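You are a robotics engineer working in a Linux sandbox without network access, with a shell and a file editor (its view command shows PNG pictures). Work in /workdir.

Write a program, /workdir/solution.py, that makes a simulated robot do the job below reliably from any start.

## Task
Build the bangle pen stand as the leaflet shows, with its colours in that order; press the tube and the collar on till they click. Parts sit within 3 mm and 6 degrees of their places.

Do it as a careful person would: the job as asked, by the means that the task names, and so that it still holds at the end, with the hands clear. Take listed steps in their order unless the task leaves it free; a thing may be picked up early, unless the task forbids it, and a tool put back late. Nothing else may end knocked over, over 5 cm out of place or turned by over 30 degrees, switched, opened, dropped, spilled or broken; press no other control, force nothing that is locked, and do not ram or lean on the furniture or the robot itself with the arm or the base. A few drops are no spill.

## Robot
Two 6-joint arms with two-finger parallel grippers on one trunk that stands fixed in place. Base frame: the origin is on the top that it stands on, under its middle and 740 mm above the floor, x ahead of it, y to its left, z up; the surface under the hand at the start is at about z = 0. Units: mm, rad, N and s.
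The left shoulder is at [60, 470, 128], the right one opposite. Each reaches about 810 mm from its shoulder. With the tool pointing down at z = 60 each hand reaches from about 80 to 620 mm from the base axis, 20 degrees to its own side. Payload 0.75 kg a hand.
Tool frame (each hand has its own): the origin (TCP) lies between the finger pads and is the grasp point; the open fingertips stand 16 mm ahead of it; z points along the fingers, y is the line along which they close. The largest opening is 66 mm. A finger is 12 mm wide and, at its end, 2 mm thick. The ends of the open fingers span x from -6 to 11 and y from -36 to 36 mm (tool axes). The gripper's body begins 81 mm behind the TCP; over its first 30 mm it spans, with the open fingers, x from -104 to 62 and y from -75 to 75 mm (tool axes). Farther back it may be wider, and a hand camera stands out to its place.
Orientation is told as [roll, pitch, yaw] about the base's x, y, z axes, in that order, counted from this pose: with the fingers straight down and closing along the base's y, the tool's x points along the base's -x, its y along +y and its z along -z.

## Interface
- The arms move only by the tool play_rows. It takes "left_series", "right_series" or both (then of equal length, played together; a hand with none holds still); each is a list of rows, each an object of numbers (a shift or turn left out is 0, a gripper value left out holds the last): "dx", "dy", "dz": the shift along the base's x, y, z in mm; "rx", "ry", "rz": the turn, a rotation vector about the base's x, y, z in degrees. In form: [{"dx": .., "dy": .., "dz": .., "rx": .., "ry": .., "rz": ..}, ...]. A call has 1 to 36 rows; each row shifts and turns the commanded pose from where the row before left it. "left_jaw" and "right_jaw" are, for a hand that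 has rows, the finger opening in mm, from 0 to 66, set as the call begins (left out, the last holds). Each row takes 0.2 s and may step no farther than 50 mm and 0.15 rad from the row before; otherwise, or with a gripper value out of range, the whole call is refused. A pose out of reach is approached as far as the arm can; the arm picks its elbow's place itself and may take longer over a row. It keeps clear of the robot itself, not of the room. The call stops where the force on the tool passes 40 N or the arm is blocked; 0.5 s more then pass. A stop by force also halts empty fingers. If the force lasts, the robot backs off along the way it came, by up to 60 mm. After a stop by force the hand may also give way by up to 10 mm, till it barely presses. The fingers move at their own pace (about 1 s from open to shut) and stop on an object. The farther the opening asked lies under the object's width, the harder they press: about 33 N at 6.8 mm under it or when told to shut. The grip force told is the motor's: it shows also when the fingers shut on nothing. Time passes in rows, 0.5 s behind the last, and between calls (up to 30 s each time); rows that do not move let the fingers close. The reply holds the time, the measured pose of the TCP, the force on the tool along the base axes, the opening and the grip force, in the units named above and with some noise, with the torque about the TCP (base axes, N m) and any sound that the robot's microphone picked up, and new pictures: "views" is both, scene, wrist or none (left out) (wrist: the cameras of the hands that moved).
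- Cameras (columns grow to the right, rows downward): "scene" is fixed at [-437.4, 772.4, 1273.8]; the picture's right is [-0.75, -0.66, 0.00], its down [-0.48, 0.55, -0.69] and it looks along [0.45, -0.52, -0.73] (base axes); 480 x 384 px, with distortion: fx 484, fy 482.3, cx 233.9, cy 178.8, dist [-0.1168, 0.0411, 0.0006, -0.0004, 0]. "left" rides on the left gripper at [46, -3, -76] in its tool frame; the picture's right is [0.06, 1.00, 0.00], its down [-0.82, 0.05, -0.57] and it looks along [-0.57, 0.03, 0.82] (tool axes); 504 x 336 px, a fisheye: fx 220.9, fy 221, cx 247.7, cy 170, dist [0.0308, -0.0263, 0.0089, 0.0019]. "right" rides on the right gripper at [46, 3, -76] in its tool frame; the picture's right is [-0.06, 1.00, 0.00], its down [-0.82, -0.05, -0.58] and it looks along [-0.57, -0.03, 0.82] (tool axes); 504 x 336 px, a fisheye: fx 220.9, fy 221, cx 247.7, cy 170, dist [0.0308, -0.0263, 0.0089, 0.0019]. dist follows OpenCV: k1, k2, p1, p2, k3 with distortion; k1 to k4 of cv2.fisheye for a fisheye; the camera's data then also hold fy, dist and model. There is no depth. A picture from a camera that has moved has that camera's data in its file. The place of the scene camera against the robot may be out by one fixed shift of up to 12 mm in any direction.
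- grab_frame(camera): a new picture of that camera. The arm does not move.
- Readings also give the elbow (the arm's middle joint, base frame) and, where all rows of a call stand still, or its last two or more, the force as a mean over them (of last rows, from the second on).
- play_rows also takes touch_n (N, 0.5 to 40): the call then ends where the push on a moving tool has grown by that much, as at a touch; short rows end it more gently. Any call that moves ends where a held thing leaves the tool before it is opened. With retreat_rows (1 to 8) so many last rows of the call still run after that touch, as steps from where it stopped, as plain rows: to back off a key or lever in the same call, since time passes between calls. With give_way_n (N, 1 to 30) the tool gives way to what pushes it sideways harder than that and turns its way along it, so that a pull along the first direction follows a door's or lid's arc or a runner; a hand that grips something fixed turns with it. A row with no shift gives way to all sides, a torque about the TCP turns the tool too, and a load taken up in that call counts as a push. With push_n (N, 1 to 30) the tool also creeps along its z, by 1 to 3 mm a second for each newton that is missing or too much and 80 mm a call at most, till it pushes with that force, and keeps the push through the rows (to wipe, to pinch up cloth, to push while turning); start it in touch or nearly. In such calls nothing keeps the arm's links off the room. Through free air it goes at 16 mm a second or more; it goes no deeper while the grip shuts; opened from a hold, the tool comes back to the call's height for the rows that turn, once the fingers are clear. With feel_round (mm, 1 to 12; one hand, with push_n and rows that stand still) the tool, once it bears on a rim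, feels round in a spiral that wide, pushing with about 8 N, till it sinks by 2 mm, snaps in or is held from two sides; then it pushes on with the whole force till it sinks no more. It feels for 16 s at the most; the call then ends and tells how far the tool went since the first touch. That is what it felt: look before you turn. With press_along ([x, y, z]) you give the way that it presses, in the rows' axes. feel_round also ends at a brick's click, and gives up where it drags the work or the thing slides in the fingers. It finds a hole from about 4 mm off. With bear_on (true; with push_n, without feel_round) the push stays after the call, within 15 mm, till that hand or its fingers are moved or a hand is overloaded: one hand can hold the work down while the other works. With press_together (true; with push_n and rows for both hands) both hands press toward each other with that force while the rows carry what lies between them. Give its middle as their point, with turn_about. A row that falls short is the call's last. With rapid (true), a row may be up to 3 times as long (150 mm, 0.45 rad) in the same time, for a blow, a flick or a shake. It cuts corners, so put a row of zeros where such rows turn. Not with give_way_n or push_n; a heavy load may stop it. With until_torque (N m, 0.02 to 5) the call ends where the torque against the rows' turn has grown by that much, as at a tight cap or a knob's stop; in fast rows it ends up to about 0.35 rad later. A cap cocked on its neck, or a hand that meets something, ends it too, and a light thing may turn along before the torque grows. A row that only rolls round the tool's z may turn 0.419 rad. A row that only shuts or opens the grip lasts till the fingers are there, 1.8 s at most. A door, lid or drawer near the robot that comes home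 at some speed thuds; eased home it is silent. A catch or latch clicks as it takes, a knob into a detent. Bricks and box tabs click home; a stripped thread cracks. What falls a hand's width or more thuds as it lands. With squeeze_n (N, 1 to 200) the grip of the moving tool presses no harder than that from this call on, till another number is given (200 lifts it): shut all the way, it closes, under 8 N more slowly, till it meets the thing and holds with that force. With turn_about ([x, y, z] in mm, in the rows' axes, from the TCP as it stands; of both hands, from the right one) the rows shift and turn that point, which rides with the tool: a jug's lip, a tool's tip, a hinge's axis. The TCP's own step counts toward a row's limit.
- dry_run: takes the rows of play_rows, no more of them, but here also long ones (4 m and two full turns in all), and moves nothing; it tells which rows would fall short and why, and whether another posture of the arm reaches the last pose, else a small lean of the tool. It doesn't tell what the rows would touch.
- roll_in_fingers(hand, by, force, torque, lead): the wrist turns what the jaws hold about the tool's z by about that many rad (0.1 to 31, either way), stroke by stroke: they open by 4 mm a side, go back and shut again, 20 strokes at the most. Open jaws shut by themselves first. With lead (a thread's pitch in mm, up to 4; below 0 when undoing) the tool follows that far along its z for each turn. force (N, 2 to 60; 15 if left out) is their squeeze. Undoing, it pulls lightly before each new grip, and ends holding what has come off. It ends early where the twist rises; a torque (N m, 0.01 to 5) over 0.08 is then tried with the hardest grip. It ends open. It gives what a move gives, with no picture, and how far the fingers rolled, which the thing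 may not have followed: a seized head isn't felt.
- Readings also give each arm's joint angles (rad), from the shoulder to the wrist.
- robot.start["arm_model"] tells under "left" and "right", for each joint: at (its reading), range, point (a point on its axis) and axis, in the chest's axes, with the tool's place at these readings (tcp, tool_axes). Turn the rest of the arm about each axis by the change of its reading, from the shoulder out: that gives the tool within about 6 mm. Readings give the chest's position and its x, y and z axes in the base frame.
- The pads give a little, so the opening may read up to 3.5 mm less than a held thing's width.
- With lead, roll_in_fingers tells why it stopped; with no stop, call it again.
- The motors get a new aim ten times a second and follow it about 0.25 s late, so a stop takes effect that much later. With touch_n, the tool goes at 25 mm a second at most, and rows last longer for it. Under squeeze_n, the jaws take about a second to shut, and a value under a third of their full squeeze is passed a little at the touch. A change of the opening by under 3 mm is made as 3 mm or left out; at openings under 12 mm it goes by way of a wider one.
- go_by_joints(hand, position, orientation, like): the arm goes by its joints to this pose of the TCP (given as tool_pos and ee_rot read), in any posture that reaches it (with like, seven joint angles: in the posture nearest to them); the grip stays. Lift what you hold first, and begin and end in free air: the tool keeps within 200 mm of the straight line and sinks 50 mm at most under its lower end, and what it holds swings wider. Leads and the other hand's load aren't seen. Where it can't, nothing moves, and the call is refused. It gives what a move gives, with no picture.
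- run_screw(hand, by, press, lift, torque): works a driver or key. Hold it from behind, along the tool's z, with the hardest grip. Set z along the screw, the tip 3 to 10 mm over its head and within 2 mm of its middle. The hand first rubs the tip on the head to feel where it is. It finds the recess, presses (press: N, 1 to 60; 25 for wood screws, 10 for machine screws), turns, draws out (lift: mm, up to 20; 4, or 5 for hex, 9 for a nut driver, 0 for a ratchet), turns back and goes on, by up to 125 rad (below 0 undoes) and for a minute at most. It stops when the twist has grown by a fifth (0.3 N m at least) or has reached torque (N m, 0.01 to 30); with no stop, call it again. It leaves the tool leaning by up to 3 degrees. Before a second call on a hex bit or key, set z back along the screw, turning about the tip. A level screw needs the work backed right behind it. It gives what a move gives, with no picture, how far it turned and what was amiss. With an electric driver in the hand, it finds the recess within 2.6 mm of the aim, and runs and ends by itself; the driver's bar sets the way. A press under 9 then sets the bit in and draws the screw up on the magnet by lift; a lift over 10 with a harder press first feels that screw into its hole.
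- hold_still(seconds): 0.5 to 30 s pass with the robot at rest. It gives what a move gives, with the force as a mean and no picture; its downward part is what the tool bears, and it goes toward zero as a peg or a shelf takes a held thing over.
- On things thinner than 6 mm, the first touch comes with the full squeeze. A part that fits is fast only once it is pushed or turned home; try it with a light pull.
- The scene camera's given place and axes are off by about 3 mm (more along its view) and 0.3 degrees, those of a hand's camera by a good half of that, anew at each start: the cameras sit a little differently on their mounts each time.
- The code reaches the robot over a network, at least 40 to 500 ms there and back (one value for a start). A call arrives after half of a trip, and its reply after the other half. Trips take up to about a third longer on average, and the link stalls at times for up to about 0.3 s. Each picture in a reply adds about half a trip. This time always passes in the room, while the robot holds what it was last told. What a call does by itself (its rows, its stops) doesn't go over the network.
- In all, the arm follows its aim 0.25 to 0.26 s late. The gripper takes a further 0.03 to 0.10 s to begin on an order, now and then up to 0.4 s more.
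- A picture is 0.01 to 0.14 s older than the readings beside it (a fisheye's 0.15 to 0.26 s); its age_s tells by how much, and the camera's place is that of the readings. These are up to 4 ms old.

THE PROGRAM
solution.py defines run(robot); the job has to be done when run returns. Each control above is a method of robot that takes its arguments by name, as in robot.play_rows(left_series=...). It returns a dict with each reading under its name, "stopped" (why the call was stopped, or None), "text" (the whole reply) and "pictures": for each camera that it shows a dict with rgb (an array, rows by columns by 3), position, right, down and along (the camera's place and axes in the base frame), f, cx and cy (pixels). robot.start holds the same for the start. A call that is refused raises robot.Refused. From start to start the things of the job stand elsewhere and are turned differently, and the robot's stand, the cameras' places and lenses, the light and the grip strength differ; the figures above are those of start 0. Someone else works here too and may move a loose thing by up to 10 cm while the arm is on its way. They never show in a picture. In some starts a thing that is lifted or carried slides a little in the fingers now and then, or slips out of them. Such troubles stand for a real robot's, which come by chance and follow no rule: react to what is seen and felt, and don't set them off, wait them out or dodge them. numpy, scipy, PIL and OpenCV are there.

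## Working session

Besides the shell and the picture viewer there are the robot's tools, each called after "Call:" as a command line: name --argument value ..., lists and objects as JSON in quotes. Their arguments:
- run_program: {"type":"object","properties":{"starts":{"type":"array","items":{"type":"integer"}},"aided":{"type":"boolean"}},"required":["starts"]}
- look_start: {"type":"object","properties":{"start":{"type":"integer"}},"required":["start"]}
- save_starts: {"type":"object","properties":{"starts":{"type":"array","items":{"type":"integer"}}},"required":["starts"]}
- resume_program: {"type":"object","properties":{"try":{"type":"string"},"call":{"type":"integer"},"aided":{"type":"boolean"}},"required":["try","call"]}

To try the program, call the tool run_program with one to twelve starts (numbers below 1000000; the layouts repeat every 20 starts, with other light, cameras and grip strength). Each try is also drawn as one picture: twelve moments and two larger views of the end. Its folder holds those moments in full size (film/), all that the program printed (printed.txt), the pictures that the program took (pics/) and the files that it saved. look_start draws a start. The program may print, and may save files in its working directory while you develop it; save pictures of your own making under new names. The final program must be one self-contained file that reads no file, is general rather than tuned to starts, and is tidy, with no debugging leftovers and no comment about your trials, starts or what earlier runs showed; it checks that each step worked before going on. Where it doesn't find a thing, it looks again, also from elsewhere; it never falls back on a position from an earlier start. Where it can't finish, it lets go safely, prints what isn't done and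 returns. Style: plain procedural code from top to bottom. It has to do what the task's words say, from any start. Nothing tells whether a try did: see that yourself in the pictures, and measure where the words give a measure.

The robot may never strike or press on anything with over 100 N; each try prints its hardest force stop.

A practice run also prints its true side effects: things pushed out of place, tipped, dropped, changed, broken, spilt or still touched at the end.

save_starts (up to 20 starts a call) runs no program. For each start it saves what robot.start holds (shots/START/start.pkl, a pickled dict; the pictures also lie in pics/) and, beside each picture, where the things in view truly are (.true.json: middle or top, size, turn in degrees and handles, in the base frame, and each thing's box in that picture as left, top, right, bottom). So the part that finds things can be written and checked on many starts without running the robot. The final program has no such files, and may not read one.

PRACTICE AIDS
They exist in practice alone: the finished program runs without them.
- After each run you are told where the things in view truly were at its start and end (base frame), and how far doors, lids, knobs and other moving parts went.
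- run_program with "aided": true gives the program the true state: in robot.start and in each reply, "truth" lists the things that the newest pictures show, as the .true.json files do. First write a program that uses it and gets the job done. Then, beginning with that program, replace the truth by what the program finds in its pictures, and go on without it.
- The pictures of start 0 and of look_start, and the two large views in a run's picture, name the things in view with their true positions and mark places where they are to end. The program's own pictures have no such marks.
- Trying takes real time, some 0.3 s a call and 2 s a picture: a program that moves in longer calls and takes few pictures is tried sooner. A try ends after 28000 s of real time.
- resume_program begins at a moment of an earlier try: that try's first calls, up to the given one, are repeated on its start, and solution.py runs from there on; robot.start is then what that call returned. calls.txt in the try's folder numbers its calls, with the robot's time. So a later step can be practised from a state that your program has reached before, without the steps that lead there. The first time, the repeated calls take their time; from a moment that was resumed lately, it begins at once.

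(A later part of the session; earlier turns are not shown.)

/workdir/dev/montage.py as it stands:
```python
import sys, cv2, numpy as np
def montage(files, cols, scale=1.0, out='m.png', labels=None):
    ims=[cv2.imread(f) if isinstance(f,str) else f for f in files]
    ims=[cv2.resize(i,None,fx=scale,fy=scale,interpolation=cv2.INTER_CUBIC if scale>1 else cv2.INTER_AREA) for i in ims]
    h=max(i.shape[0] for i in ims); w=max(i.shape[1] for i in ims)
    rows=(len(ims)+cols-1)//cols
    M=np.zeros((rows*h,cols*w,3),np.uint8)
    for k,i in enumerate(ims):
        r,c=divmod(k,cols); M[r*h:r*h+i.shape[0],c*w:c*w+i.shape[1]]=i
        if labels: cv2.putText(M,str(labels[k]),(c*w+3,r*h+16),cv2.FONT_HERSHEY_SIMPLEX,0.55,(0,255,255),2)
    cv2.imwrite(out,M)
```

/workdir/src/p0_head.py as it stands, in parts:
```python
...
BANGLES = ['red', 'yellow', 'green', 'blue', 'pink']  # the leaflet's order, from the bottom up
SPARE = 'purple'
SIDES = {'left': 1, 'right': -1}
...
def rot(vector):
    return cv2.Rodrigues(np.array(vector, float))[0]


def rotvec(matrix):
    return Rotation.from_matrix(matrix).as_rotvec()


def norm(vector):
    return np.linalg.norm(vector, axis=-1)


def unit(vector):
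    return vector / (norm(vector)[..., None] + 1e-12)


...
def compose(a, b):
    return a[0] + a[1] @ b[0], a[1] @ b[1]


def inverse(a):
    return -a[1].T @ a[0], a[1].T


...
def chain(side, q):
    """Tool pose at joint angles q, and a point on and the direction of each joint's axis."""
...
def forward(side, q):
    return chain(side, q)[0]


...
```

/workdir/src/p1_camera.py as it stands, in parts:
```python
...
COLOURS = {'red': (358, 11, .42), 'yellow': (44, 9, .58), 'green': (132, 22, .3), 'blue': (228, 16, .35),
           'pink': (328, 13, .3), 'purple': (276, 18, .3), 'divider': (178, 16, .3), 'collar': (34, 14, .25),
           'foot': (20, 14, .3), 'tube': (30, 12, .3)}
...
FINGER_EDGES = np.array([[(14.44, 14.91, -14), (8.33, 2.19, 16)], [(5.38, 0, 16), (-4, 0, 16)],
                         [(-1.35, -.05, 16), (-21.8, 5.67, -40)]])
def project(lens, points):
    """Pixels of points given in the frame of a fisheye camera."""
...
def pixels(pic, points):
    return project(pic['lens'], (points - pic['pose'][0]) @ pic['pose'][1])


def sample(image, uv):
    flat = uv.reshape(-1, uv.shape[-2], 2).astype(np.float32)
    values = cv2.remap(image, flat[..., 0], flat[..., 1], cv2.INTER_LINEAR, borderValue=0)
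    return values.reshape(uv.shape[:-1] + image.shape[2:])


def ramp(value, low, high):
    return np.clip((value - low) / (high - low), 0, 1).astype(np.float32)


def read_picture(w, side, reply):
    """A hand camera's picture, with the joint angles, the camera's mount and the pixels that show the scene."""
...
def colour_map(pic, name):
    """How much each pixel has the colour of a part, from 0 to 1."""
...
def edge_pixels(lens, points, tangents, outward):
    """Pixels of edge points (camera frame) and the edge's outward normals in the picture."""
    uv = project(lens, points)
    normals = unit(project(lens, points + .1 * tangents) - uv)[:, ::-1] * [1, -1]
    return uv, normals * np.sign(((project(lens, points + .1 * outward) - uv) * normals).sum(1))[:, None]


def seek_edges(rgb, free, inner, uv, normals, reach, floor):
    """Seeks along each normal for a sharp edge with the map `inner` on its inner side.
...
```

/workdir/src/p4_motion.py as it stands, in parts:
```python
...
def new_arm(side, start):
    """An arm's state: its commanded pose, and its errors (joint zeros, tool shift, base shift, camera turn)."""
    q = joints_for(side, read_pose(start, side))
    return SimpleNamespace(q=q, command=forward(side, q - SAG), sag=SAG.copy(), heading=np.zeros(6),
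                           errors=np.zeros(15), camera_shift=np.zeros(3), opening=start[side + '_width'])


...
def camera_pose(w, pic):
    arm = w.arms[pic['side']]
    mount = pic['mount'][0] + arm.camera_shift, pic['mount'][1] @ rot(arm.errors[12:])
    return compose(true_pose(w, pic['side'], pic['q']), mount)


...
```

```bash
cd /workdir/src && cat > p2_shapes.py <<'E'


# ---------------------------------------------------------------- shapes of the parts, and their fit to pictures

def circle(radius, height, count=48):
    a = (np.arange(count) + .5) * 2 * np.pi / count
    return np.c_[radius * np.cos(a), radius * np.sin(a), np.full(count, height)], np.c_[-np.sin(a), np.cos(a), 0 * a]


def turned_shape(profile, rims=None, barrel=None, marks=()):
    """A solid of revolution with a profile of (radius, height) points.

    `rims` are the corners that make its outline, `barrel` is a plain side (radius, from, to) and
    `marks` are circles (radius, height, way) where the part's colour ends toward that way along the axis.
    """
    profile = np.array(profile, float)
    grid = np.zeros((1800, 600), np.uint8)
    cv2.fillPoly(grid, [np.round((profile + [0, 60]) * 160).astype(np.int32)], 1, shift=4)

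    def inside(points):
        radius = np.minimum(np.hypot(points[..., 0], points[..., 1]) * 10 + .5, 599).astype(int)
        return grid[np.clip(points[..., 2] * 10 + 600.5, 0, 1799).astype(int), radius] > 0

    circles = [circle(*corner) for corner in (profile if rims is None else rims)]
    return {'points': np.vstack([c[0] for c in circles]), 'tangents': np.vstack([c[1] for c in circles]),
            'inside': inside, 'size': norm(profile).max(), 'barrel': barrel, 'marks': marks}


def divider_shape():
    """A cross of four vanes that are narrower at the top."""
    corners = np.array([(2, -46), (21.5, -46), (21.5, 24), (13.5, 24), (13.5, 46), (2, 46)])
    points, tangents = [], []
    for a, b in zip(corners, corners[1:]):
        for r, z in np.linspace(a, b, int(norm(b - a) / 6) + 4)[1:-1]:
            for quarter, face in itertools.product(range(4), (1, -1)):
                turn = rot(Z * quarter * np.pi / 2)
                points.append(turn @ [r, face, z])
                tangents.append(turn @ unit(np.array([b[0] - a[0], 0, b[1] - a[1]])))

    def inside(p):
        x, y, z = abs(p[..., 0]), abs(p[..., 1]), p[..., 2]
        return (np.minimum(x, y) < 1) & (abs(z) < 46) & (np.maximum(x, y) < np.where(z < 24, 21.5, 13.5))

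    return {'points': np.array(points), 'tangents': np.array(tangents), 'inside': inside, 'size': 52,
            'barrel': None, 'marks': ()}


FOOT_RIMS = [(50, -12.7), (50, -2.3), (46.3, 2.3)]
SHAPES = dict.fromkeys(BANGLES + [SPARE], turned_shape([(26, -6.6), (28.9, -6.6), (28.9, 6.6), (26, 6.6)]))
SHAPES['collar'] = turned_shape([(24.5, -5.5), (29.3, -5.5), (29.3, 3.5), (28.6, 4.2), (19.1, 4.2), (19.1, 1.3), (24.5, 1.3)],
                                rims=[(29.3, -5.5), (29.3, 3.5), (19.1, 4.2), (19.1, 1.3)])
SHAPES['foot'] = turned_shape([(0, -13)] + FOOT_RIMS + [(22, 2.5), (22, 11), (20, 13), (0, 13)], rims=FOOT_RIMS)
SHAPES['tube'] = turned_shape([(22.5, -42), (24.5, -42), (24.5, 42), (22.5, 42)], rims=[(24.5, -42), (24.5, 42)],
                              barrel=(24.5, -38, 30), marks=[(24.5, 33, -1), (24.5, -42, 1)])
SHAPES['divider'] = divider_shape()


def outline(shape, eye):
    """Edges seen from `eye` (in the part's frame): points, tangents, outward directions, least colour scores."""
    points, tangents = shape['points'], shape['tangents']
    floors = np.full(len(points), .15 if shape['barrel'] is None else .6)
    if shape['barrel'] is not None and np.hypot(*eye[:2]) > shape['barrel'][0] + 1:
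        radius, low, high = shape['barrel']
        for sign in (1, -1):
            a = np.arctan2(eye[1], eye[0]) + sign * np.arccos(radius / np.hypot(*eye[:2]))
            line = np.linspace(low, high, 16)[:, None] * Z + [radius * np.cos(a), radius * np.sin(a), 0]
            points, tangents = np.vstack([points, line]), np.vstack([tangents, np.tile(Z, (16, 1))])
            floors = np.r_[floors, np.ones(16)]
    sight = unit(points - eye)
    outward = unit(np.cross(sight, tangents))
    steps = np.arange(-shape['size'], shape['size'], .7) - (points * sight).sum(1)[:, None]
    rays = points[:, None] + steps[..., None] * sight[:, None]
    hits = [shape['inside'](rays + sign * .35 * outward[:, None]).any(1) for sign in (1, -1)]
    keep = hits[0] != hits[1]
    edges = [(points[keep], tangents[keep], np.where(hits[0][:, None], -outward, outward)[keep], floors[keep])]
    for radius, height, way in shape['marks']:
        points, tangents = circle(radius, height)
        keep = (unit(eye - points) * points * [1, 1, 0]).sum(1) > .2 * radius
        if not (keep[:, None] & (norm(points[:, None] - edges[0][0]) < .01)).any():
            edges.append((points[keep], tangents[keep], np.tile(Z * way, (keep.sum(), 1)), np.full(keep.sum(), .15)))
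    return [np.concatenate(column) for column in zip(*edges)]


def fit_part(pics, name, pose, slack, reaches=(5, 3, 2), shape=None):
    """Fits a part's outline to the edges in some pictures, starting at `pose`.

    `slack` is how far the pose may be off: three shifts and three turns, along the base's axes.
    Gives the pose, the share of the outline that is in view, and the share of that which lies on edges.
    """
    position, axes = pose
    bias, weights = 0., 1 / np.r_[slack, .3] ** 2
    for reach in reaches:
        found, total, in_view = [], 1, 0
        for pic in pics:
            local = compose(inverse(pic['pose']), (position, axes))
            points, tangents, outward, floors = outline(shape or SHAPES[name], inverse(local)[0])
            total += len(points)
            if len(points) and local[0][2] > .2 * norm(local[0]):
                uv, normals = edge_pixels(pic['lens'], points @ local[1].T + local[0], tangents @ local[1].T,
                                          outward @ local[1].T)
                offset, score, seen = seek_edges(pic['rgb'], pic['free'], colour_map(pic, name), uv, normals, reach, floors)
                in_view += seen.sum()
                k = seen & (score > .08)
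                found.append((pic, points[k], (uv + offset[:, None] * normals)[k], normals[k], np.minimum(2 * score[k], 1)))
        if sum(len(item[1]) for item in found) < 14:
            return SimpleNamespace(pose=pose, view=in_view / total, match=0., count=0)
        trust = np.concatenate([item[4] for item in found])
        for _ in range(4):
            misses, slopes = [], []
            for pic, points, uv, normals, _ in found:
                arms = points @ axes.T
                along = (pixels(pic, arms + position + np.r_[[[0, 0, 0]], np.eye(3) / 100][:, None]) * normals).sum(2)
                misses.append(along[0] - (uv * normals).sum(1) + bias)
                slope = (along[1:] - along[0]).T * 100
                slopes.append(np.c_[slope, np.cross(arms, slope), np.ones(len(arms))])
            miss, slope = np.concatenate(misses), np.vstack(slopes)
            weighted = slope.T * 4 * trust / (1 + (4 * miss / reach) ** 2)
            away = np.r_[position - pose[0], rotvec(axes @ pose[1].T), bias]
            change = -np.linalg.solve(weighted @ slope + np.diag(weights), weighted @ miss + weights * away)
            position, axes, bias = position + change[:3], rot(change[3:6]) @ axes, bias + change[6]
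    count = (trust * (abs(miss) < .8)).sum()
    return SimpleNamespace(pose=(position, axes), view=in_view / total, match=count / max(in_view, 1), count=count)
E
cat > p3_find.py <<'E'


# ---------------------------------------------------------------- finding the parts

CELL = 2
GRID = np.stack(np.meshgrid(np.arange(0, 580., CELL), np.arange(-440, 441., CELL), [0.], indexing='ij'), -1)[:, :, 0]
ROUND_PARTS = ['foot'] + BANGLES + [SPARE, 'collar']
# Height of a part's middle when it lies on the board.
REST = dict(dict.fromkeys(BANGLES + [SPARE], 19.5), foot=25., collar=17.5, tube=36.5, divider=58.)


def plan_view(pic, name, height):
    """A part's colour on a level plane, and where the picture shows that plane."""
    uv = pixels(pic, GRID + Z * height)
    near = norm(GRID - pic['pose'][0]) < 2.3 * pic['pose'][0][2] + 60
    free = sample(pic['free'], uv) * near
    return sample(colour_map(pic, name), uv) * free, free


def mean_under(view, mask):
    """The mean colour under a mask at each place of a plan view, and the share of the mask that is in view."""
    mask = (mask / mask.sum()).astype(np.float32)
    colour, free = (cv2.filter2D(image, -1, mask, borderType=cv2.BORDER_CONSTANT) for image in view)
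    return colour / np.maximum(free, .05), free


def peaks(score, count, least):
    """The best places of a score over the grid, at least 2 cm apart."""
    score, places = score.copy(), []
    while len(places) < count and score.max() > least:
        i, k = np.unravel_index(score.argmax(), score.shape)
        places.append((i, k))
        score[max(i - 10, 0):i + 11, max(k - 10, 0):k + 11] = 0
    return places


def find_round(pic, name, height=20):
    """The best fit of a bangle, the collar or the foot in one picture, or None."""
    radius = np.hypot(*np.mgrid[-66:67:CELL, -66:67:CELL])
    hole, inner, outer, beyond = {'foot': (0, 25, 44, 57), 'collar': (14, 21, 28, 35)}.get(name, (18, 25, 30, 37))
    view = plan_view(pic, name, height)
    score, free = mean_under(view, (radius > inner) & (radius < outer))
    around = mean_under(view, (radius > beyond) & (radius < beyond + 8))[0]
    if hole:
        around = (around + mean_under(view, radius < hole)[0]) / 2
    best = None
    for place in peaks((score - around) * (free > .5), 3, .15):
        fit = fit_part([pic], name, (GRID[place] + Z * height, np.eye(3)), [25, 25, 25, .12, .12, .01])
        if fit.view > .5 and fit.match > .45 and (best is None or fit.match > best.match):
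            best = fit
    return best


def lying(heading):
    """Axes of a part that lies with its top toward a heading."""
    return rot(Z * heading) @ rot(Y * np.pi / 2)


def merged_view(pics, name, height):
    views = [plan_view(pic, name, height) for pic in pics]
    free = sum(view[1] for view in views)
    return sum(view[0] for view in views) / np.maximum(free, 1), np.minimum(free, 1)


def best_fit(pics, name, guesses, slack, least):
    """Fits each guess to the pictures that show it, and gives the best fit or None."""
    fits = []
    for guess in guesses:
        shown = [pic for pic in pics if in_view(pic, guess[0])]
        shown.sort(key=lambda pic: norm(pic['pose'][0] - guess[0]))
        fit = fit_part(shown[:4], name, guess, slack, (7, 4, 2))
        if fit.view > .4 and fit.match > least:
            fits.append(fit)
    return max(fits, key=lambda fit: fit.match, default=None)


def in_view(pic, point):
    return sample(pic['free'], pixels(pic, point + 15 * np.r_[np.eye(3), -np.eye(3)][None])).mean() > .6


def find_tube(pics):
    """The lying tube: a brown band at the end of a pale barrel."""
    view = merged_view(pics, 'tube', 58)
    x, y = np.mgrid[-80:81:CELL, -80:81:CELL]
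    headings, scores = np.radians(np.arange(0, 360, 10)), []
    for heading in headings:
        along, across = x * np.cos(heading) + y * np.sin(heading), abs(y * np.cos(heading) - x * np.sin(heading))
        band, free = mean_under(view, (abs(along) < 4) & (across < 13))
        barrel = [mean_under(view, (along > low) & (along < high) & (across < 15))[0] for low, high in ((-18, -7), (-70, -18))]
        scores.append((band - np.maximum(*barrel)) * (free > .7))
    scores, guesses = np.array(scores), []
    for place in peaks(scores.max(0), 8, .25):
        axes = lying(headings[scores[(slice(None),) + place].argmax()])
        guesses.append((GRID[place] + Z * REST['tube'] - 37.5 * axes[:, 2], axes))
    return best_fit(pics, 'tube', guesses, [10, 10, 3, .03, .03, .2], .4)


def find_divider(pics):
    """The standing divider: its colour at several heights over one place."""
    disc = np.hypot(*np.mgrid[-8:9:CELL, -8:9:CELL]) < 7
    score = np.mean([mean_under(merged_view(pics, 'divider', height), disc)[0] for height in (20, 45, 70, 95)], 0)
    guesses = [(GRID[place] + Z * REST['divider'], rot(Z * yaw))
               for place in peaks(score, 2, .5) for yaw in np.radians([0, 22, 45, 67])]
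    return best_fit(pics, 'divider', guesses, [10, 10, 2, .02, .02, .3], .4)


# ---------------------------------------------------------------- calibration

ERROR_SIZES = np.r_[[.05] * 6, [1.5] * 3, [2.] * 3, [.004] * 3]


def calibrate_camera(w, side):
    """Finds how far the camera sits off its stated place, from the edges of the open fingers."""
    pics = [pic for pic in w.pics if pic['side'] == side]
    pic, shift = pics[-1], np.zeros(3)
    rgb = np.median([p['rgb'] for p in pics], 0)
    dark = 1 - ramp(rgb.mean(2), 80, 115)
    points = np.linspace(FINGER_EDGES[:, 0], FINGER_EDGES[:, 1], 20, axis=1)[:, 3:-2].reshape(-1, 3) + Y * pic['opening'] / 2
    tangents = np.repeat(unit(FINGER_EDGES[:, 1] - FINGER_EDGES[:, 0]), 15, 0)
    outward = np.repeat([X, -Y, -Y], 15, 0)
    points, tangents, outward = (np.vstack([v, v * [1, -1, 1]]) @ pic['mount'][1] for v in (points, tangents, outward))
    for reach in (12, 6, 3, 2):
        local = points - (pic['mount'][0] + shift) @ pic['mount'][1]
        uv, normals = edge_pixels(pic['lens'], local, tangents, outward)
        offset, score, _ = seek_edges(rgb, np.ones_like(dark), dark, uv, normals, reach, 0)
        slope = np.array([((project(pic['lens'], local - row / 100) - uv) * normals).sum(1) * 100 for row in pic['mount'][1]]).T
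        change = np.zeros(3)
        for _ in range(5):
            weighted = slope.T * 4 * score / (1 + (4 * (slope @ change - offset) / reach) ** 2)
            change = np.linalg.solve(weighted @ slope + np.eye(3) / 4, weighted @ offset - shift / 4)
        shift = shift + change
    w.arms[side].camera_shift = shift


def on_board(w, position, margin):
    return (abs(position[:2] - w.parts['foot'][0][:2] - [40, 0]) < np.array([140, 280]) - margin).all()


def calibrate(w, rounds):
    """Adjusts both arms' errors and the landmarks' places until all sightings agree.

    A landmark is a round part at one place. `rounds` are the scales at which sightings count as wrong.
    """
    sides = list(w.arms)
    for scale in rounds:
        size = 30 + 3 * len(w.marks)
        weights = np.r_[np.tile(1 / ERROR_SIZES ** 2, 2), np.full(size - 30, 1e-6)]
        pull = np.r_[-weights[:30] * np.concatenate([w.arms[side].errors for side in sides]), np.zeros(size - 30)]
        for k, mark in enumerate(w.marks):
            miss = REST[mark.name] - mark.place[2]
            if mark.name == 'foot' or 'foot' not in w.parts or on_board(w, mark.place, 30):
                weights[32 + 3 * k] = 16 / (1 + (miss / (.6 * scale)) ** 2) ** (1 if mark.name == 'foot' else 2)
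                pull[32 + 3 * k] = weights[32 + 3 * k] * miss
        normal = np.diag(weights)
        for pic in w.pics:
            eye, axes = pic['pose'] = camera_pose(w, pic)
            arm = w.arms[pic['side']]
            tool, points, directions = chain(pic['side'], pic['q'] + arm.errors[:6])
            for k, seen in pic['sightings']:
                place = w.marks[k].place
                local, ray, distance = (place - eye) @ axes, unit(seen), norm(seen)
                slope = axes.T @ np.c_[-np.cross(directions, place - points).T, -tool[1], -np.eye(3)]
                slope = np.c_[slope, np.cross(local, np.eye(3)).T, axes.T]
                along = np.outer(ray, ray)
                whiten = along / (.3 + .008 * distance) + (np.eye(3) - along) / (.3 + .001 * distance)
                miss, slope = whiten @ (seen - local), whiten @ slope
                trust = 1 / (1 + miss @ miss / (3 * scale) ** 2) ** 2
                columns = np.r_[15 * sides.index(pic['side']) + np.arange(15), 30 + 3 * k + np.arange(3)]
                normal[np.ix_(columns, columns)] += trust * slope.T @ slope
                pull[columns] += trust * slope.T @ miss
        change = np.linalg.solve(normal, pull)
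        for i, side in enumerate(sides):
            w.arms[side].errors += change[15 * i:15 * i + 15]
        for k, mark in enumerate(w.marks):
            mark.place = mark.place + change[30 + 3 * k:33 + 3 * k]
    for pic in w.pics:
        pic['pose'] = camera_pose(w, pic)
E
cat > /workdir/dev/lib.py <<'E'
import sys,pickle,glob,time,os
src=''.join(open(f).read() for f in sorted(glob.glob('/workdir/src/p*.py')))
open('/tmp/lib_src.py','w').write(src)
exec(compile(src,'/tmp/lib_src.py','exec'))
from montage import montage
np.set_printoptions(precision=2,suppress=True,linewidth=190)
def truth_of(L):
    T={}
    for t in L:
        for n in list(COLOURS):
            if (n+' silk' in t['name']) or (n in('tube','divider','collar','foot') and n in t['name']): T[n]=t
    return T
def true_pos(t): return np.array([t['centre'][0],t['centre'][1],(sum(t['foot_top_z'])/2+t['centre'][2])/2],float)
def draw(pic,items,scale=2,crop=None):
    im=cv2.resize(np.ascontiguousarray(pic['rgb'][:,:,::-1].astype(np.uint8)),None,fx=scale,fy=scale,interpolation=cv2.INTER_CUBIC)
    for it in items:
        name,pose=it[:2];col=it[2] if len(it)>2 else (0,255,0)
        sh=SHAPES[name] if isinstance(name,str) else name
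        P=outline(sh,compose(inverse(pose),pic['pose'])[0])[0]
        for u in pixels(pic,P@pose[1].T+pose[0]): cv2.circle(im,tuple(np.round(((u+.5)*scale-.5)*16).astype(int)),10,col,-1,cv2.LINE_AA,4)
    if crop is not None:
        u=(pixels(pic,crop[0])*scale).astype(int);r=int(crop[1]*scale)
        im=np.pad(im,((r+400,r+400),(r+400,r+400),(0,0)))[u[1]+400:u[1]+400+2*r,u[0]+400:u[0]+400+2*r]
    return im[::-1,::-1].copy()
E
cat > /workdir/dev/s1.py <<'E'
from lib import *
def survey_world(run):
    L=pickle.load(open(run+'/log.pkl','rb'));st=L[0][1]
    w=SimpleNamespace(arms={s:new_arm(s,st) for s in SIDES},pics=[],marks=[],parts={})
    T=truth_of(st['truth'])
    w.pics=[read_picture(w,s,st) for s in SIDES]+[read_picture(w,h,r) for h,r in L[1:]]
    for s in SIDES: calibrate_camera(w,s)
    w.pics=[read_picture(w,s,st) for s in SIDES]+[read_picture(w,h,r) for h,r in L[1:]]
    return w,T
if __name__=='__main__':
  for run in sorted(glob.glob('../runs/00[67]*'))[int(sys.argv[1]):int(sys.argv[2])]:
    t0=time.time();w,T=survey_world(run)
    F={n:[(p,find_round(p,n)) for p in w.pics] for n in ROUND_PARTS}
    for p in w.pics: p['sightings']=[]
    for n in ROUND_PARTS:
        f=[(p,x) for p,x in F[n] if x]
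        if not f: print('none',n);continue
        P=np.array([x.pose[0] for p,x in f]);pl=P[(norm(P[:,None]-P)<50).sum(1).argmax()]
        for p,x in f: p['sightings'].append((len(w.marks),compose(inverse(p['pose']),x.pose)[0]))
        w.marks.append(SimpleNamespace(name=n,place=np.median(P[norm(P-pl)<60],0)))
    calibrate(w,[30,30,15,8]);w.parts['foot']=(w.marks[0].place,np.eye(3))
    calibrate(w,[4,2,1,1,1])
    print(run,'t',round(time.time()-t0,1),*[np.r_[np.degrees(a.errors[:6]),a.errors[6:12],a.camera_shift].round(1) for a in w.arms.values()])
    s=''
    for k,m in enumerate(w.marks):
        e=[norm(compose(p['pose'],(t,np.eye(3)))[0]-m.place) for p in w.pics for kk,t in p['sightings'] if kk==k]
        s+=f' {m.name[:3]} {(m.place-true_pos(T[m.name])).round(1)} {sum(np.array(e)<12)}/{len(e)}'
    print(s)
    for n,fn in(('tube',find_tube),('divider',find_divider)):
        t0=time.time();f=fn(w.pics)
        if f is None: print('  NO',n);continue
        yaw=np.degrees(np.arctan2(*(f.pose[1][1::-1,2] if n=='tube' else f.pose[1][1::-1,0])))
        print('  ',n,f.pose[0]-true_pos(T[n]),round((yaw-T[n]['yaw'])%(360 if n=='tube' else 90),1),round(f.match,2),round(f.view,2),round(time.time()-t0,1),end='')
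    print()
E
cd /workdir/dev; python s1.py 0 4
```

```text
../runs/006_start100 t 19.0 [ 1.2 -0.3  0.1 -2.4 -0.8 -2.4  0.2  2.4  0.6 -0.1  2.2 -0.1  0.6 -1.  -1.1] [-1.8 -0.3  0.2  4.4  0.6  1.7  1.   0.7  0.2  0.1 -2.2  0.5 -1.9 -1.4 -0. ]
 foo [ 0.7  0.5 -0.1] 12/12 red [ 2.1  0.6 -0.3] 10/10 yel [-1.   1.3 -2.7] 6/9 gre [ 0.9 -1.7 -0.2] 11/11 blu [ 0.9  2.2 -0.6] 7/7 pin [-1.7 -0.5 -0.2] 6/9 pur [ 3.2 -0.1 -0.2] 5/5 col [-0.  -1.7 -0.3] 10/13
   tube [-6.94 -2.02  1.24] 34.7 0.69 0.95 4.0   divider [ 2.02 -1.19  0.52] 89.4 0.79 0.96 2.2
../runs/007_start101 t 18.7 [-0.7 -0.4  0.1  2.9  1.1 -1.1 -0.3  1.7 -0.3  0.   2.   0.5 -1.2 -3.6 -0.1] [-0.1 -0.3  0.4 -0.5  1.  -2.1  0.8  0.1  0.5 -0.  -2.   0.8  0.8 -0.9  0.7]
 foo [-3.8 -3.1 -0.1] 5/5 red [-3.1 -2.1 -0.3] 5/6 yel [-4.2 -3.1 -4.1] 2/4 gre [-3.4 -3.4 -0.5] 13/13 blu [-4.4 -2.1 -1.1] 4/5 pin [-4.6 -2.7 -4.5] 2/6 pur [-2.8 -2.4 -0.2] 7/9 col [-3.9 -3.8 -0.1] 7/12
   tube [-3.39 -2.9   1.57] 111.3 0.8 0.93 3.8   divider [-3.67 -2.66  1.02] 89.7 0.78 0.98 2.1
../runs/007_start102 t 14.9 [-0.6 -0.3 -0.3  3.1  0.1  1.4 -1.8  0.5  0.3 -0.   4.9  0.5  0.7  1.9  3.4] [-2.  -0.4  0.4  5.6  0.5  2.8  0.6 -0.2 -0.6  0.  -4.9 -0.1  2.6 -0.9 -2.1]
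 foo [-1.3 -1.5 -0.1] 13/13 red [ 0.1 -0.9 -0.3] 9/9 yel [-1.7 -1.3 -3. ] 6/6 gre [-1.5 -2.4 -0.3] 11/11 blu [-0.5  0.3 -0.4] 6/7 pin [-3.6 -1.8  0. ] 5/5 pur [ 0.3 -1.4 -0.2] 7/8 col [-2.4 -2.1 -0.1] 10/12
   tube [-1.14 -2.21  2.32] 271.3 0.8 0.86 3.2   divider [-0.8  -3.1   0.27] 89.7 0.85 1.0 1.9
../runs/007_start103 t 15.5 [ 0.2  0.1 -0.  -1.4 -2.6  1.6 -1.   0.2 -0.1 -0.   0.6  0.9  0.2  0.4  1.1] [ 0.   0.3 -0.3 -0.2 -2.4  1.7 -1.   0.4 -0.4  0.  -0.6  1.1  1.   1.4  0.8]
 foo [ 9.2  1.1 -0.1] 13/14 red [ 9.   1.9 -0.3] 10/10 yel [ 8.9  0.4 -1.8] 7/7 gre [ 9.7  0.4 -0.2] 10/10 blu [ 8.8  1.7 -0.2] 8/8 pin [ 8.9  1.1 -0.1] 6/6 pur [ 9.3  2.1 -0.2] 9/11 col [ 9.1  0.7 -0.8] 3/10
   tube [ 8.03  1.56 -2.12] 94.3 0.53 0.88 3.3   divider [10.04  1.42  0.18] 0.2 0.83 0.93 1.8
```

```bash
cd /workdir/dev; cat > s2.py <<'E'
from s1 import *
import cProfile,pstats
def full(run):
    w,T=survey_world(run)
    F={n:[(p,find_round(p,n)) for p in w.pics] for n in ROUND_PARTS}
    for p in w.pics: p['sightings']=[]
    for n in ROUND_PARTS:
        f=[(p,x) for p,x in F[n] if x]
        P=np.array([x.pose[0] for p,x in f]);pl=P[(norm(P[:,None]-P)<50).sum(1).argmax()]
        for p,x in f: p['sightings'].append((len(w.marks),compose(inverse(p['pose']),x.pose)[0]))
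        w.marks.append(SimpleNamespace(name=n,place=np.median(P[norm(P-pl)<60],0)))
    calibrate(w,[30,30,15,8]);w.parts['foot']=(w.marks[0].place,np.eye(3))
    calibrate(w,[4,2,1,1,1])
    for p in w.pics: p['maps']={}
    pickle.dump((w,T),open('/tmp/w_'+run[-3:]+'.pkl','wb'))
if __name__=='__main__':
    runs=sorted(glob.glob('../runs/00[67]*'))
    cProfile.run('full(runs[0])','/tmp/prof');pstats.Stats('/tmp/prof').sort_stats('tottime').print_stats(8)
    for r in runs[1:]: full(r)
E
python s2.py | tail -16; cat > s3.py <<'E'
from lib import *
ims=[]
for s in range(100,113):
    w,T=pickle.load(open(f'/tmp/w_{s}.pkl','rb'))
    f=find_tube(w.pics);c=true_pos(T['tube'])
    ps=sorted([p for p in w.pics if in_view(p,c)],key=lambda p:norm(p['pose'][0]-c))[:2]
    print(s,f.pose[0]-c,np.degrees(np.arctan2(*f.pose[1][1::-1,2])),T['tube']['yaw'],f.match)
    ims+=[draw(p,[('tube',f.pose)],2,(c,60)) for p in ps]
montage(ims,7,1,'../m.png')
E
python s3.py
```

```text
         1341536 function calls (1341528 primitive calls) in 15.221 seconds

   Ordered by: internal time
   List reduced from 251 to 8 due to restriction <8>

   ncalls  tottime  percall  cumtime  percall filename:lineno(function)
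      736    6.088    0.008    6.088    0.008 {filter2D}
      861    1.483    0.002    1.673    0.002 /tmp/lib_src.py:185(colour_map)
    27292    0.956    0.000    0.956    0.000 {method 'reduce' of 'numpy.ufunc' objects}
     5299    0.811    0.000    0.964    0.000 /tmp/lib_src.py:132(project)
      733    0.581    0.001    1.308    0.002 /tmp/lib_src.py:276(outline)
     1466    0.517    0.000    0.587    0.000 /tmp/lib_src.py:238(inside)
     2479    0.411    0.000    0.411    0.000 {remap}
      128    0.376    0.003    3.864    0.030 /tmp/lib_src.py:352(plan_view)


100 [-6.94 -2.02  1.24] -170.30083133151925 155.0 0.6897992533677164
101 [-3.39 -2.9   1.57] -157.74882493357788 91.0 0.796492890575798
102 [-1.14 -2.21  2.32] 109.32680936249733 -162.0 0.8045201471069235
103 [ 8.03  1.56 -2.12] -95.70088555313494 170.0 0.5288843514412797
104 [-0.89 -0.33  0.82] 2.8780997186317445 -118.0 0.7990320611267474
105 [6.   1.25 0.24] 123.27794469404398 -160.0 0.7482735392173675
106 [ 4.35 -1.    0.99] 133.62444829754264 150.0 0.6727472779505437
107 [ 2.46  3.6  -0.73] -159.95299499466822 -172.0 0.8274030837291741
108 [0.57 4.54 0.34] -134.31430669085407 141.0 0.7768609080937762
109 [-6.4  -4.19  0.3 ] -104.42951698867566 166.0 0.8058242665075142
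110 [-2.68 -0.52 -0.46] -65.32763972029888 -157.0 0.7725773342436126
111 [-2.42  0.93 -0.82] 65.80238568877586 -24.0 0.44777911193587294
112 [7.76 0.12 0.95] 109.44262216187026 -162.0 0.8761045481888055
```

View /workdir/m.png

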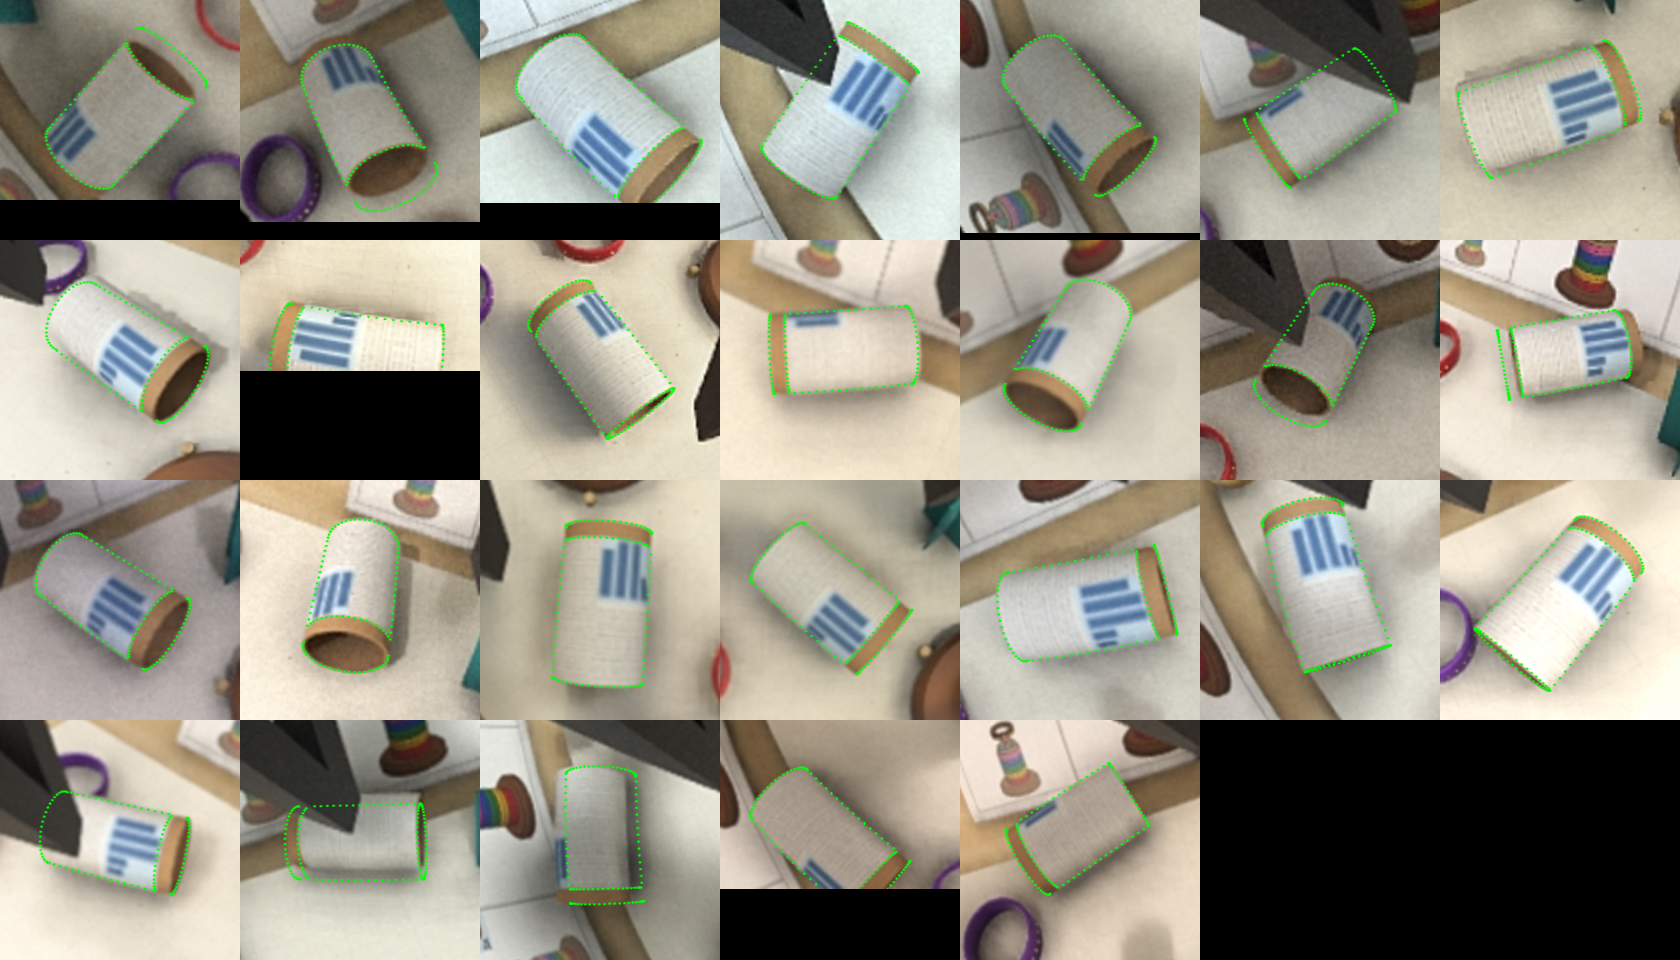

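```bash
cd /workdir/dev; cat > s4.py <<'E'
from lib import *
from scipy.optimize import least_squares
OUT=[]
def model(side,q,e):
    (p,R),P,W=chain(side,q)
    g=np.array([np.cross(p-90*R[:,2]-P[j],-Z)@W[j] for j in range(6)])/400
    g[1]+=np.cross((P[2]+P[3])/2-P[1],-Z)@W[1]/400;g[2]+=np.cross((P[2]+P[3])/2-P[2],-Z)@W[2]/400
    p,R=forward(side,q+e[:6]+np.r_[0,e[15:17],0,e[17],0]*g)
    return p+R@e[6:9]+e[9:12],R
for s in range(100,113):
    w,T=pickle.load(open(f'/tmp/w_{s}.pkl','rb'))
    for side in SIDES:
        O=[(p,true_pos(T[w.marks[k].name]),t) for p in w.pics if p['side']==side for k,t in p['sightings'] if T[w.marks[k].name]['tilt']==0 and norm(compose(p['pose'],(t,np.eye(3)))[0]-w.marks[k].place)<8]
        ps=[p for p in w.pics if p['side']==side];cs=w.arms[side].camera_shift
        def res(e):
            C={id(p):compose(model(side,p['q'],e),(p['mount'][0]+cs,p['mount'][1]@rot(e[12:15]))) for p in ps}
            o=[]
            for p,W,t in O:
                c=C[id(p)];d=(W-c[0])@c[1]-t;r=unit(t);o.append((d-r*(r@d))/.7+r*(r@d)/3)
            return np.r_[np.concatenate(o),e/np.r_[[.05]*6,[3]*6,[.004]*3,[1e-5]*3]]
        r=least_squares(res,np.zeros(18),loss='soft_l1',x_scale=np.r_[[.01]*6,[3]*6,[.004]*3,[1e-5]*3]);e=r.x
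        OUT.append(np.r_[np.degrees(e[:6]),e[6:12],np.degrees(e[12:15]),cs,np.std(r.fun)])
        print(s,side[0],OUT[-1].round(1))
print(np.mean(OUT,0));print(np.std(OUT,0))
E
python s4.py
```

```text
100 l [ 0.7 -0.  -0.1 -2.3 -0.7 -2.4  0.3  2.9  0.  -4.5 -1.2  0.1 -0.1 -0.1 -0.1  0.6 -1.  -1.1  0.7]
100 r [-1.3 -0.2  0.3  4.5  0.6  1.7  0.9  1.  -0.8  4.4 -4.   0.4 -0.3 -0.  -0.  -1.9 -1.4 -0.   0.8]
101 l [-0.9 -0.3  0.1  2.9  1.2 -1.1  0.3  1.8 -0.9  3.   3.8 -0.  -0.  -0.1 -0.1 -1.2 -3.6 -0.1  0.5]
101 r [-0.1  0.1  0.2 -0.6  1.  -2.1  1.1  0.   0.6  2.6  1.2  2.9 -0.1  0.   0.   0.8 -0.9  0.7  1. ]
102 l [-0.9 -0.3 -0.3  3.1  0.   1.4 -2.1  0.7  0.2 -1.3  5.   0.6  0.  -0.1 -0.1  0.7  1.9  3.4  0.8]
102 r [-1.9 -0.   0.5  5.6  0.3  2.7  0.7 -0.7 -0.   2.7 -3.9  3.6 -0.1  0.1  0.1  2.6 -0.9 -2.1  0.9]
103 l [ 0.3  0.2 -0.1 -1.4 -2.6  1.6 -1.   0.4 -0.4 -8.7 -0.7  1.5 -0.2 -0.1 -0.1  0.2  0.4  1.1  0.8]
103 r [-0.   0.5 -0.3 -0.2 -2.4  1.8 -1.   0.6 -1.4 -9.1 -0.8  1.6  0.1  0.1  0.1  1.   1.4  0.8  0.8]
104 l [-0.1 -0.4  0.   0.5  1.1  0.5  1.2  1.7  0.4  1.   1.4 -0.7  0.   0.1  0.   3.3 -1.3 -0.3  0.6]
104 r [ 0.8  0.5 -0.1 -2.9  0.2 -3.4  1.3  0.4 -1.2  0.2  1.8 -0.1 -0.3 -0.1 -0.1 -0.2  0.6  0.6  0.7]
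105 l [ 0.9  0.1 -0.2 -3.1 -1.   0.3 -0.2 -0.4 -0.8 -4.7 -2.2  0.8  0.1  0.   0.  -1.1  2.2  1.3  0.7]
105 r [-0.2 -0.1 -0.2  0.6 -0.1  0.6  1.1 -0.7 -1.4 -3.1 -1.4 -0.4 -0.2  0.2  0.1  1.6 -0.5  0.7  1. ]
106 l [ -0.3   0.1  -0.7   0.6  -3.    0.3   0.6   0.3  -0.7 -15.4  -1.7  -0.7  -0.1  -0.1  -0.1  -0.4   1.7   0.5   0.9]
106 r [-0.  -0.7  0.4  0.1 -0.  -0.7  1.  -0.2  0.7 -0.1  0.3 -1.5 -0.1 -0.1 -0.  -2.4  0.8  2.4  1.1]
107 l [-0.5  0.  -0.2  0.9  1.  -1.6  1.4  0.5  0.5 -0.2 -1.3  2.   0.1  0.2  0.1 -0.3  0.4 -1.2 36.8]
107 r [-1.1  0.   0.1  3.5 -0.7  0.9  0.   0.7 -0.9 -1.3 -3.2  2.3 -0.   0.1  0.1 -2.1  2.   2.2 32.4]
108 l [ 1.   1.  -0.3 -2.9  0.3 -3.1  0.2 -0.4 -3.1  3.2 -3.3  2.1  0.  -0.2 -0.1  2.   2.8  0.4  1. ]
108 r [ 0.1  0.2 -0.1 -0.8 -0.7 -2.6 -0.1  0.3 -1.2 -3.8 -0.5  1.2  0.   0.   0.   0.7  1.5  0.6  0.9]
109 l [-1.6 -0.1 -0.1  4.8  1.  -3.6 -1.2  0.4 -0.9  5.2  5.9  1.3 -0.1 -0.1 -0.1  2.4 -1.4  1.8  0.7]
109 r [ 0.4  0.2  0.2 -1.6  2.   1.  -0.2  0.7 -0.1  8.8  0.3  1.2 -0.1 -0.  -0.   0.7 -1.3 -0.1  0.8]
110 l [ 0.2  0.1 -0.2 -1.   1.7  0.1  0.7  2.1  1.   1.6 -0.3  1.1 -0.  -0.1 -0.1 -2.8 -2.2  1.9  0.6]
110 r [ 0.8  0.7  0.  -2.4  1.4 -5.   0.4  0.3 -1.5  5.   0.4  3.5  0.1 -0.  -0.   3.3  0.2 -2.1  0.9]
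111 l [ 0.3 -0.2 -0.2 -1.3 -0.9  4.6  0.8  1.1  0.5 -7.5 -1.7  0.1  0.1  0.1  0.1 -0.1 -0.3 -0.8  0.8]
111 r [-0.5 -0.1 -0.1  1.2  1.1 -5.   0.7 -0.5 -1.1  1.  -0.7  0.6  0.   0.   0.  -1.  -0.3 -1.1  0.9]
112 l [ 0.1 -0.  -0.1 -1.  -2.5  2.6 -1.2 -0.6 -0.5 -7.6 -1.2  0.6  0.  -0.  -0.   2.5  0.6  0.3  0.7]
112 r [ 0.4  0.4 -0.  -1.6 -1.8 -2.4  0.3  0.3 -1.2 -5.1 -0.4  1.4 -0.3  0.1  0.  -1.3 -1.1  1.   1.1]
[-0.13  0.06 -0.05  0.21 -0.14 -0.49  0.22  0.5  -0.53 -1.3  -0.32  0.99 -0.06  0.   -0.    0.29  0.01  0.42  3.41]
[0.76 0.36 0.24 2.45 1.39 2.43 0.89 0.87 0.9  5.36 2.4  1.24 0.13 0.1  0.06 1.71 1.51 1.31 9.02]
```

```bash
cd /workdir/dev; cat > s5.py <<'E'
from lib import *
ims=[];lab=[]
for s in range(100,113):
    w,T=pickle.load(open(f'/tmp/w_{s}.pkl','rb'))
    off=w.marks[0].place-true_pos(T['foot'])
    print(s,[(m.name,(m.place-true_pos(T[m.name])-off).round()) for m in w.marks if norm(m.place-true_pos(T[m.name])-off)>4])
    for p in w.pics:
        for k,t in p['sightings']:
            P=compose(p['pose'],(t,np.eye(3)))[0];n=w.marks[k].name
            if norm(P-true_pos(T[n])-off)>15:
                f=find_round(p,n)
                if f is None: continue
                ims.append(draw(p,[(n,f.pose)],1.5,(f.pose[0],40)));lab.append(f'{s%100}{n[:3]}{f.match:.2f}')
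print(len(ims))
montage(ims[:112],14,1,'../m.png',lab)
E
python s5.py
```

```text
100 []
101 [('yellow', array([-0.,  0., -4.])), ('pink', array([-1.,  0., -4.]))]
102 []
103 []
104 [('yellow', array([-1., -1., -6.])), ('pink', array([ -1.,  -0., -11.]))]
105 [('yellow', array([-1.,  0., -6.]))]
106 [('yellow', array([ 2.,  2., -3.])), ('blue', array([-3.,  2., -2.])), ('purple', array([ 4., -1.,  0.])), ('collar', array([-4., -3.,  3.]))]
107 [('collar', array([-225.,  106.,    5.]))]
108 []
109 []
110 []
111 []
112 []
114
```

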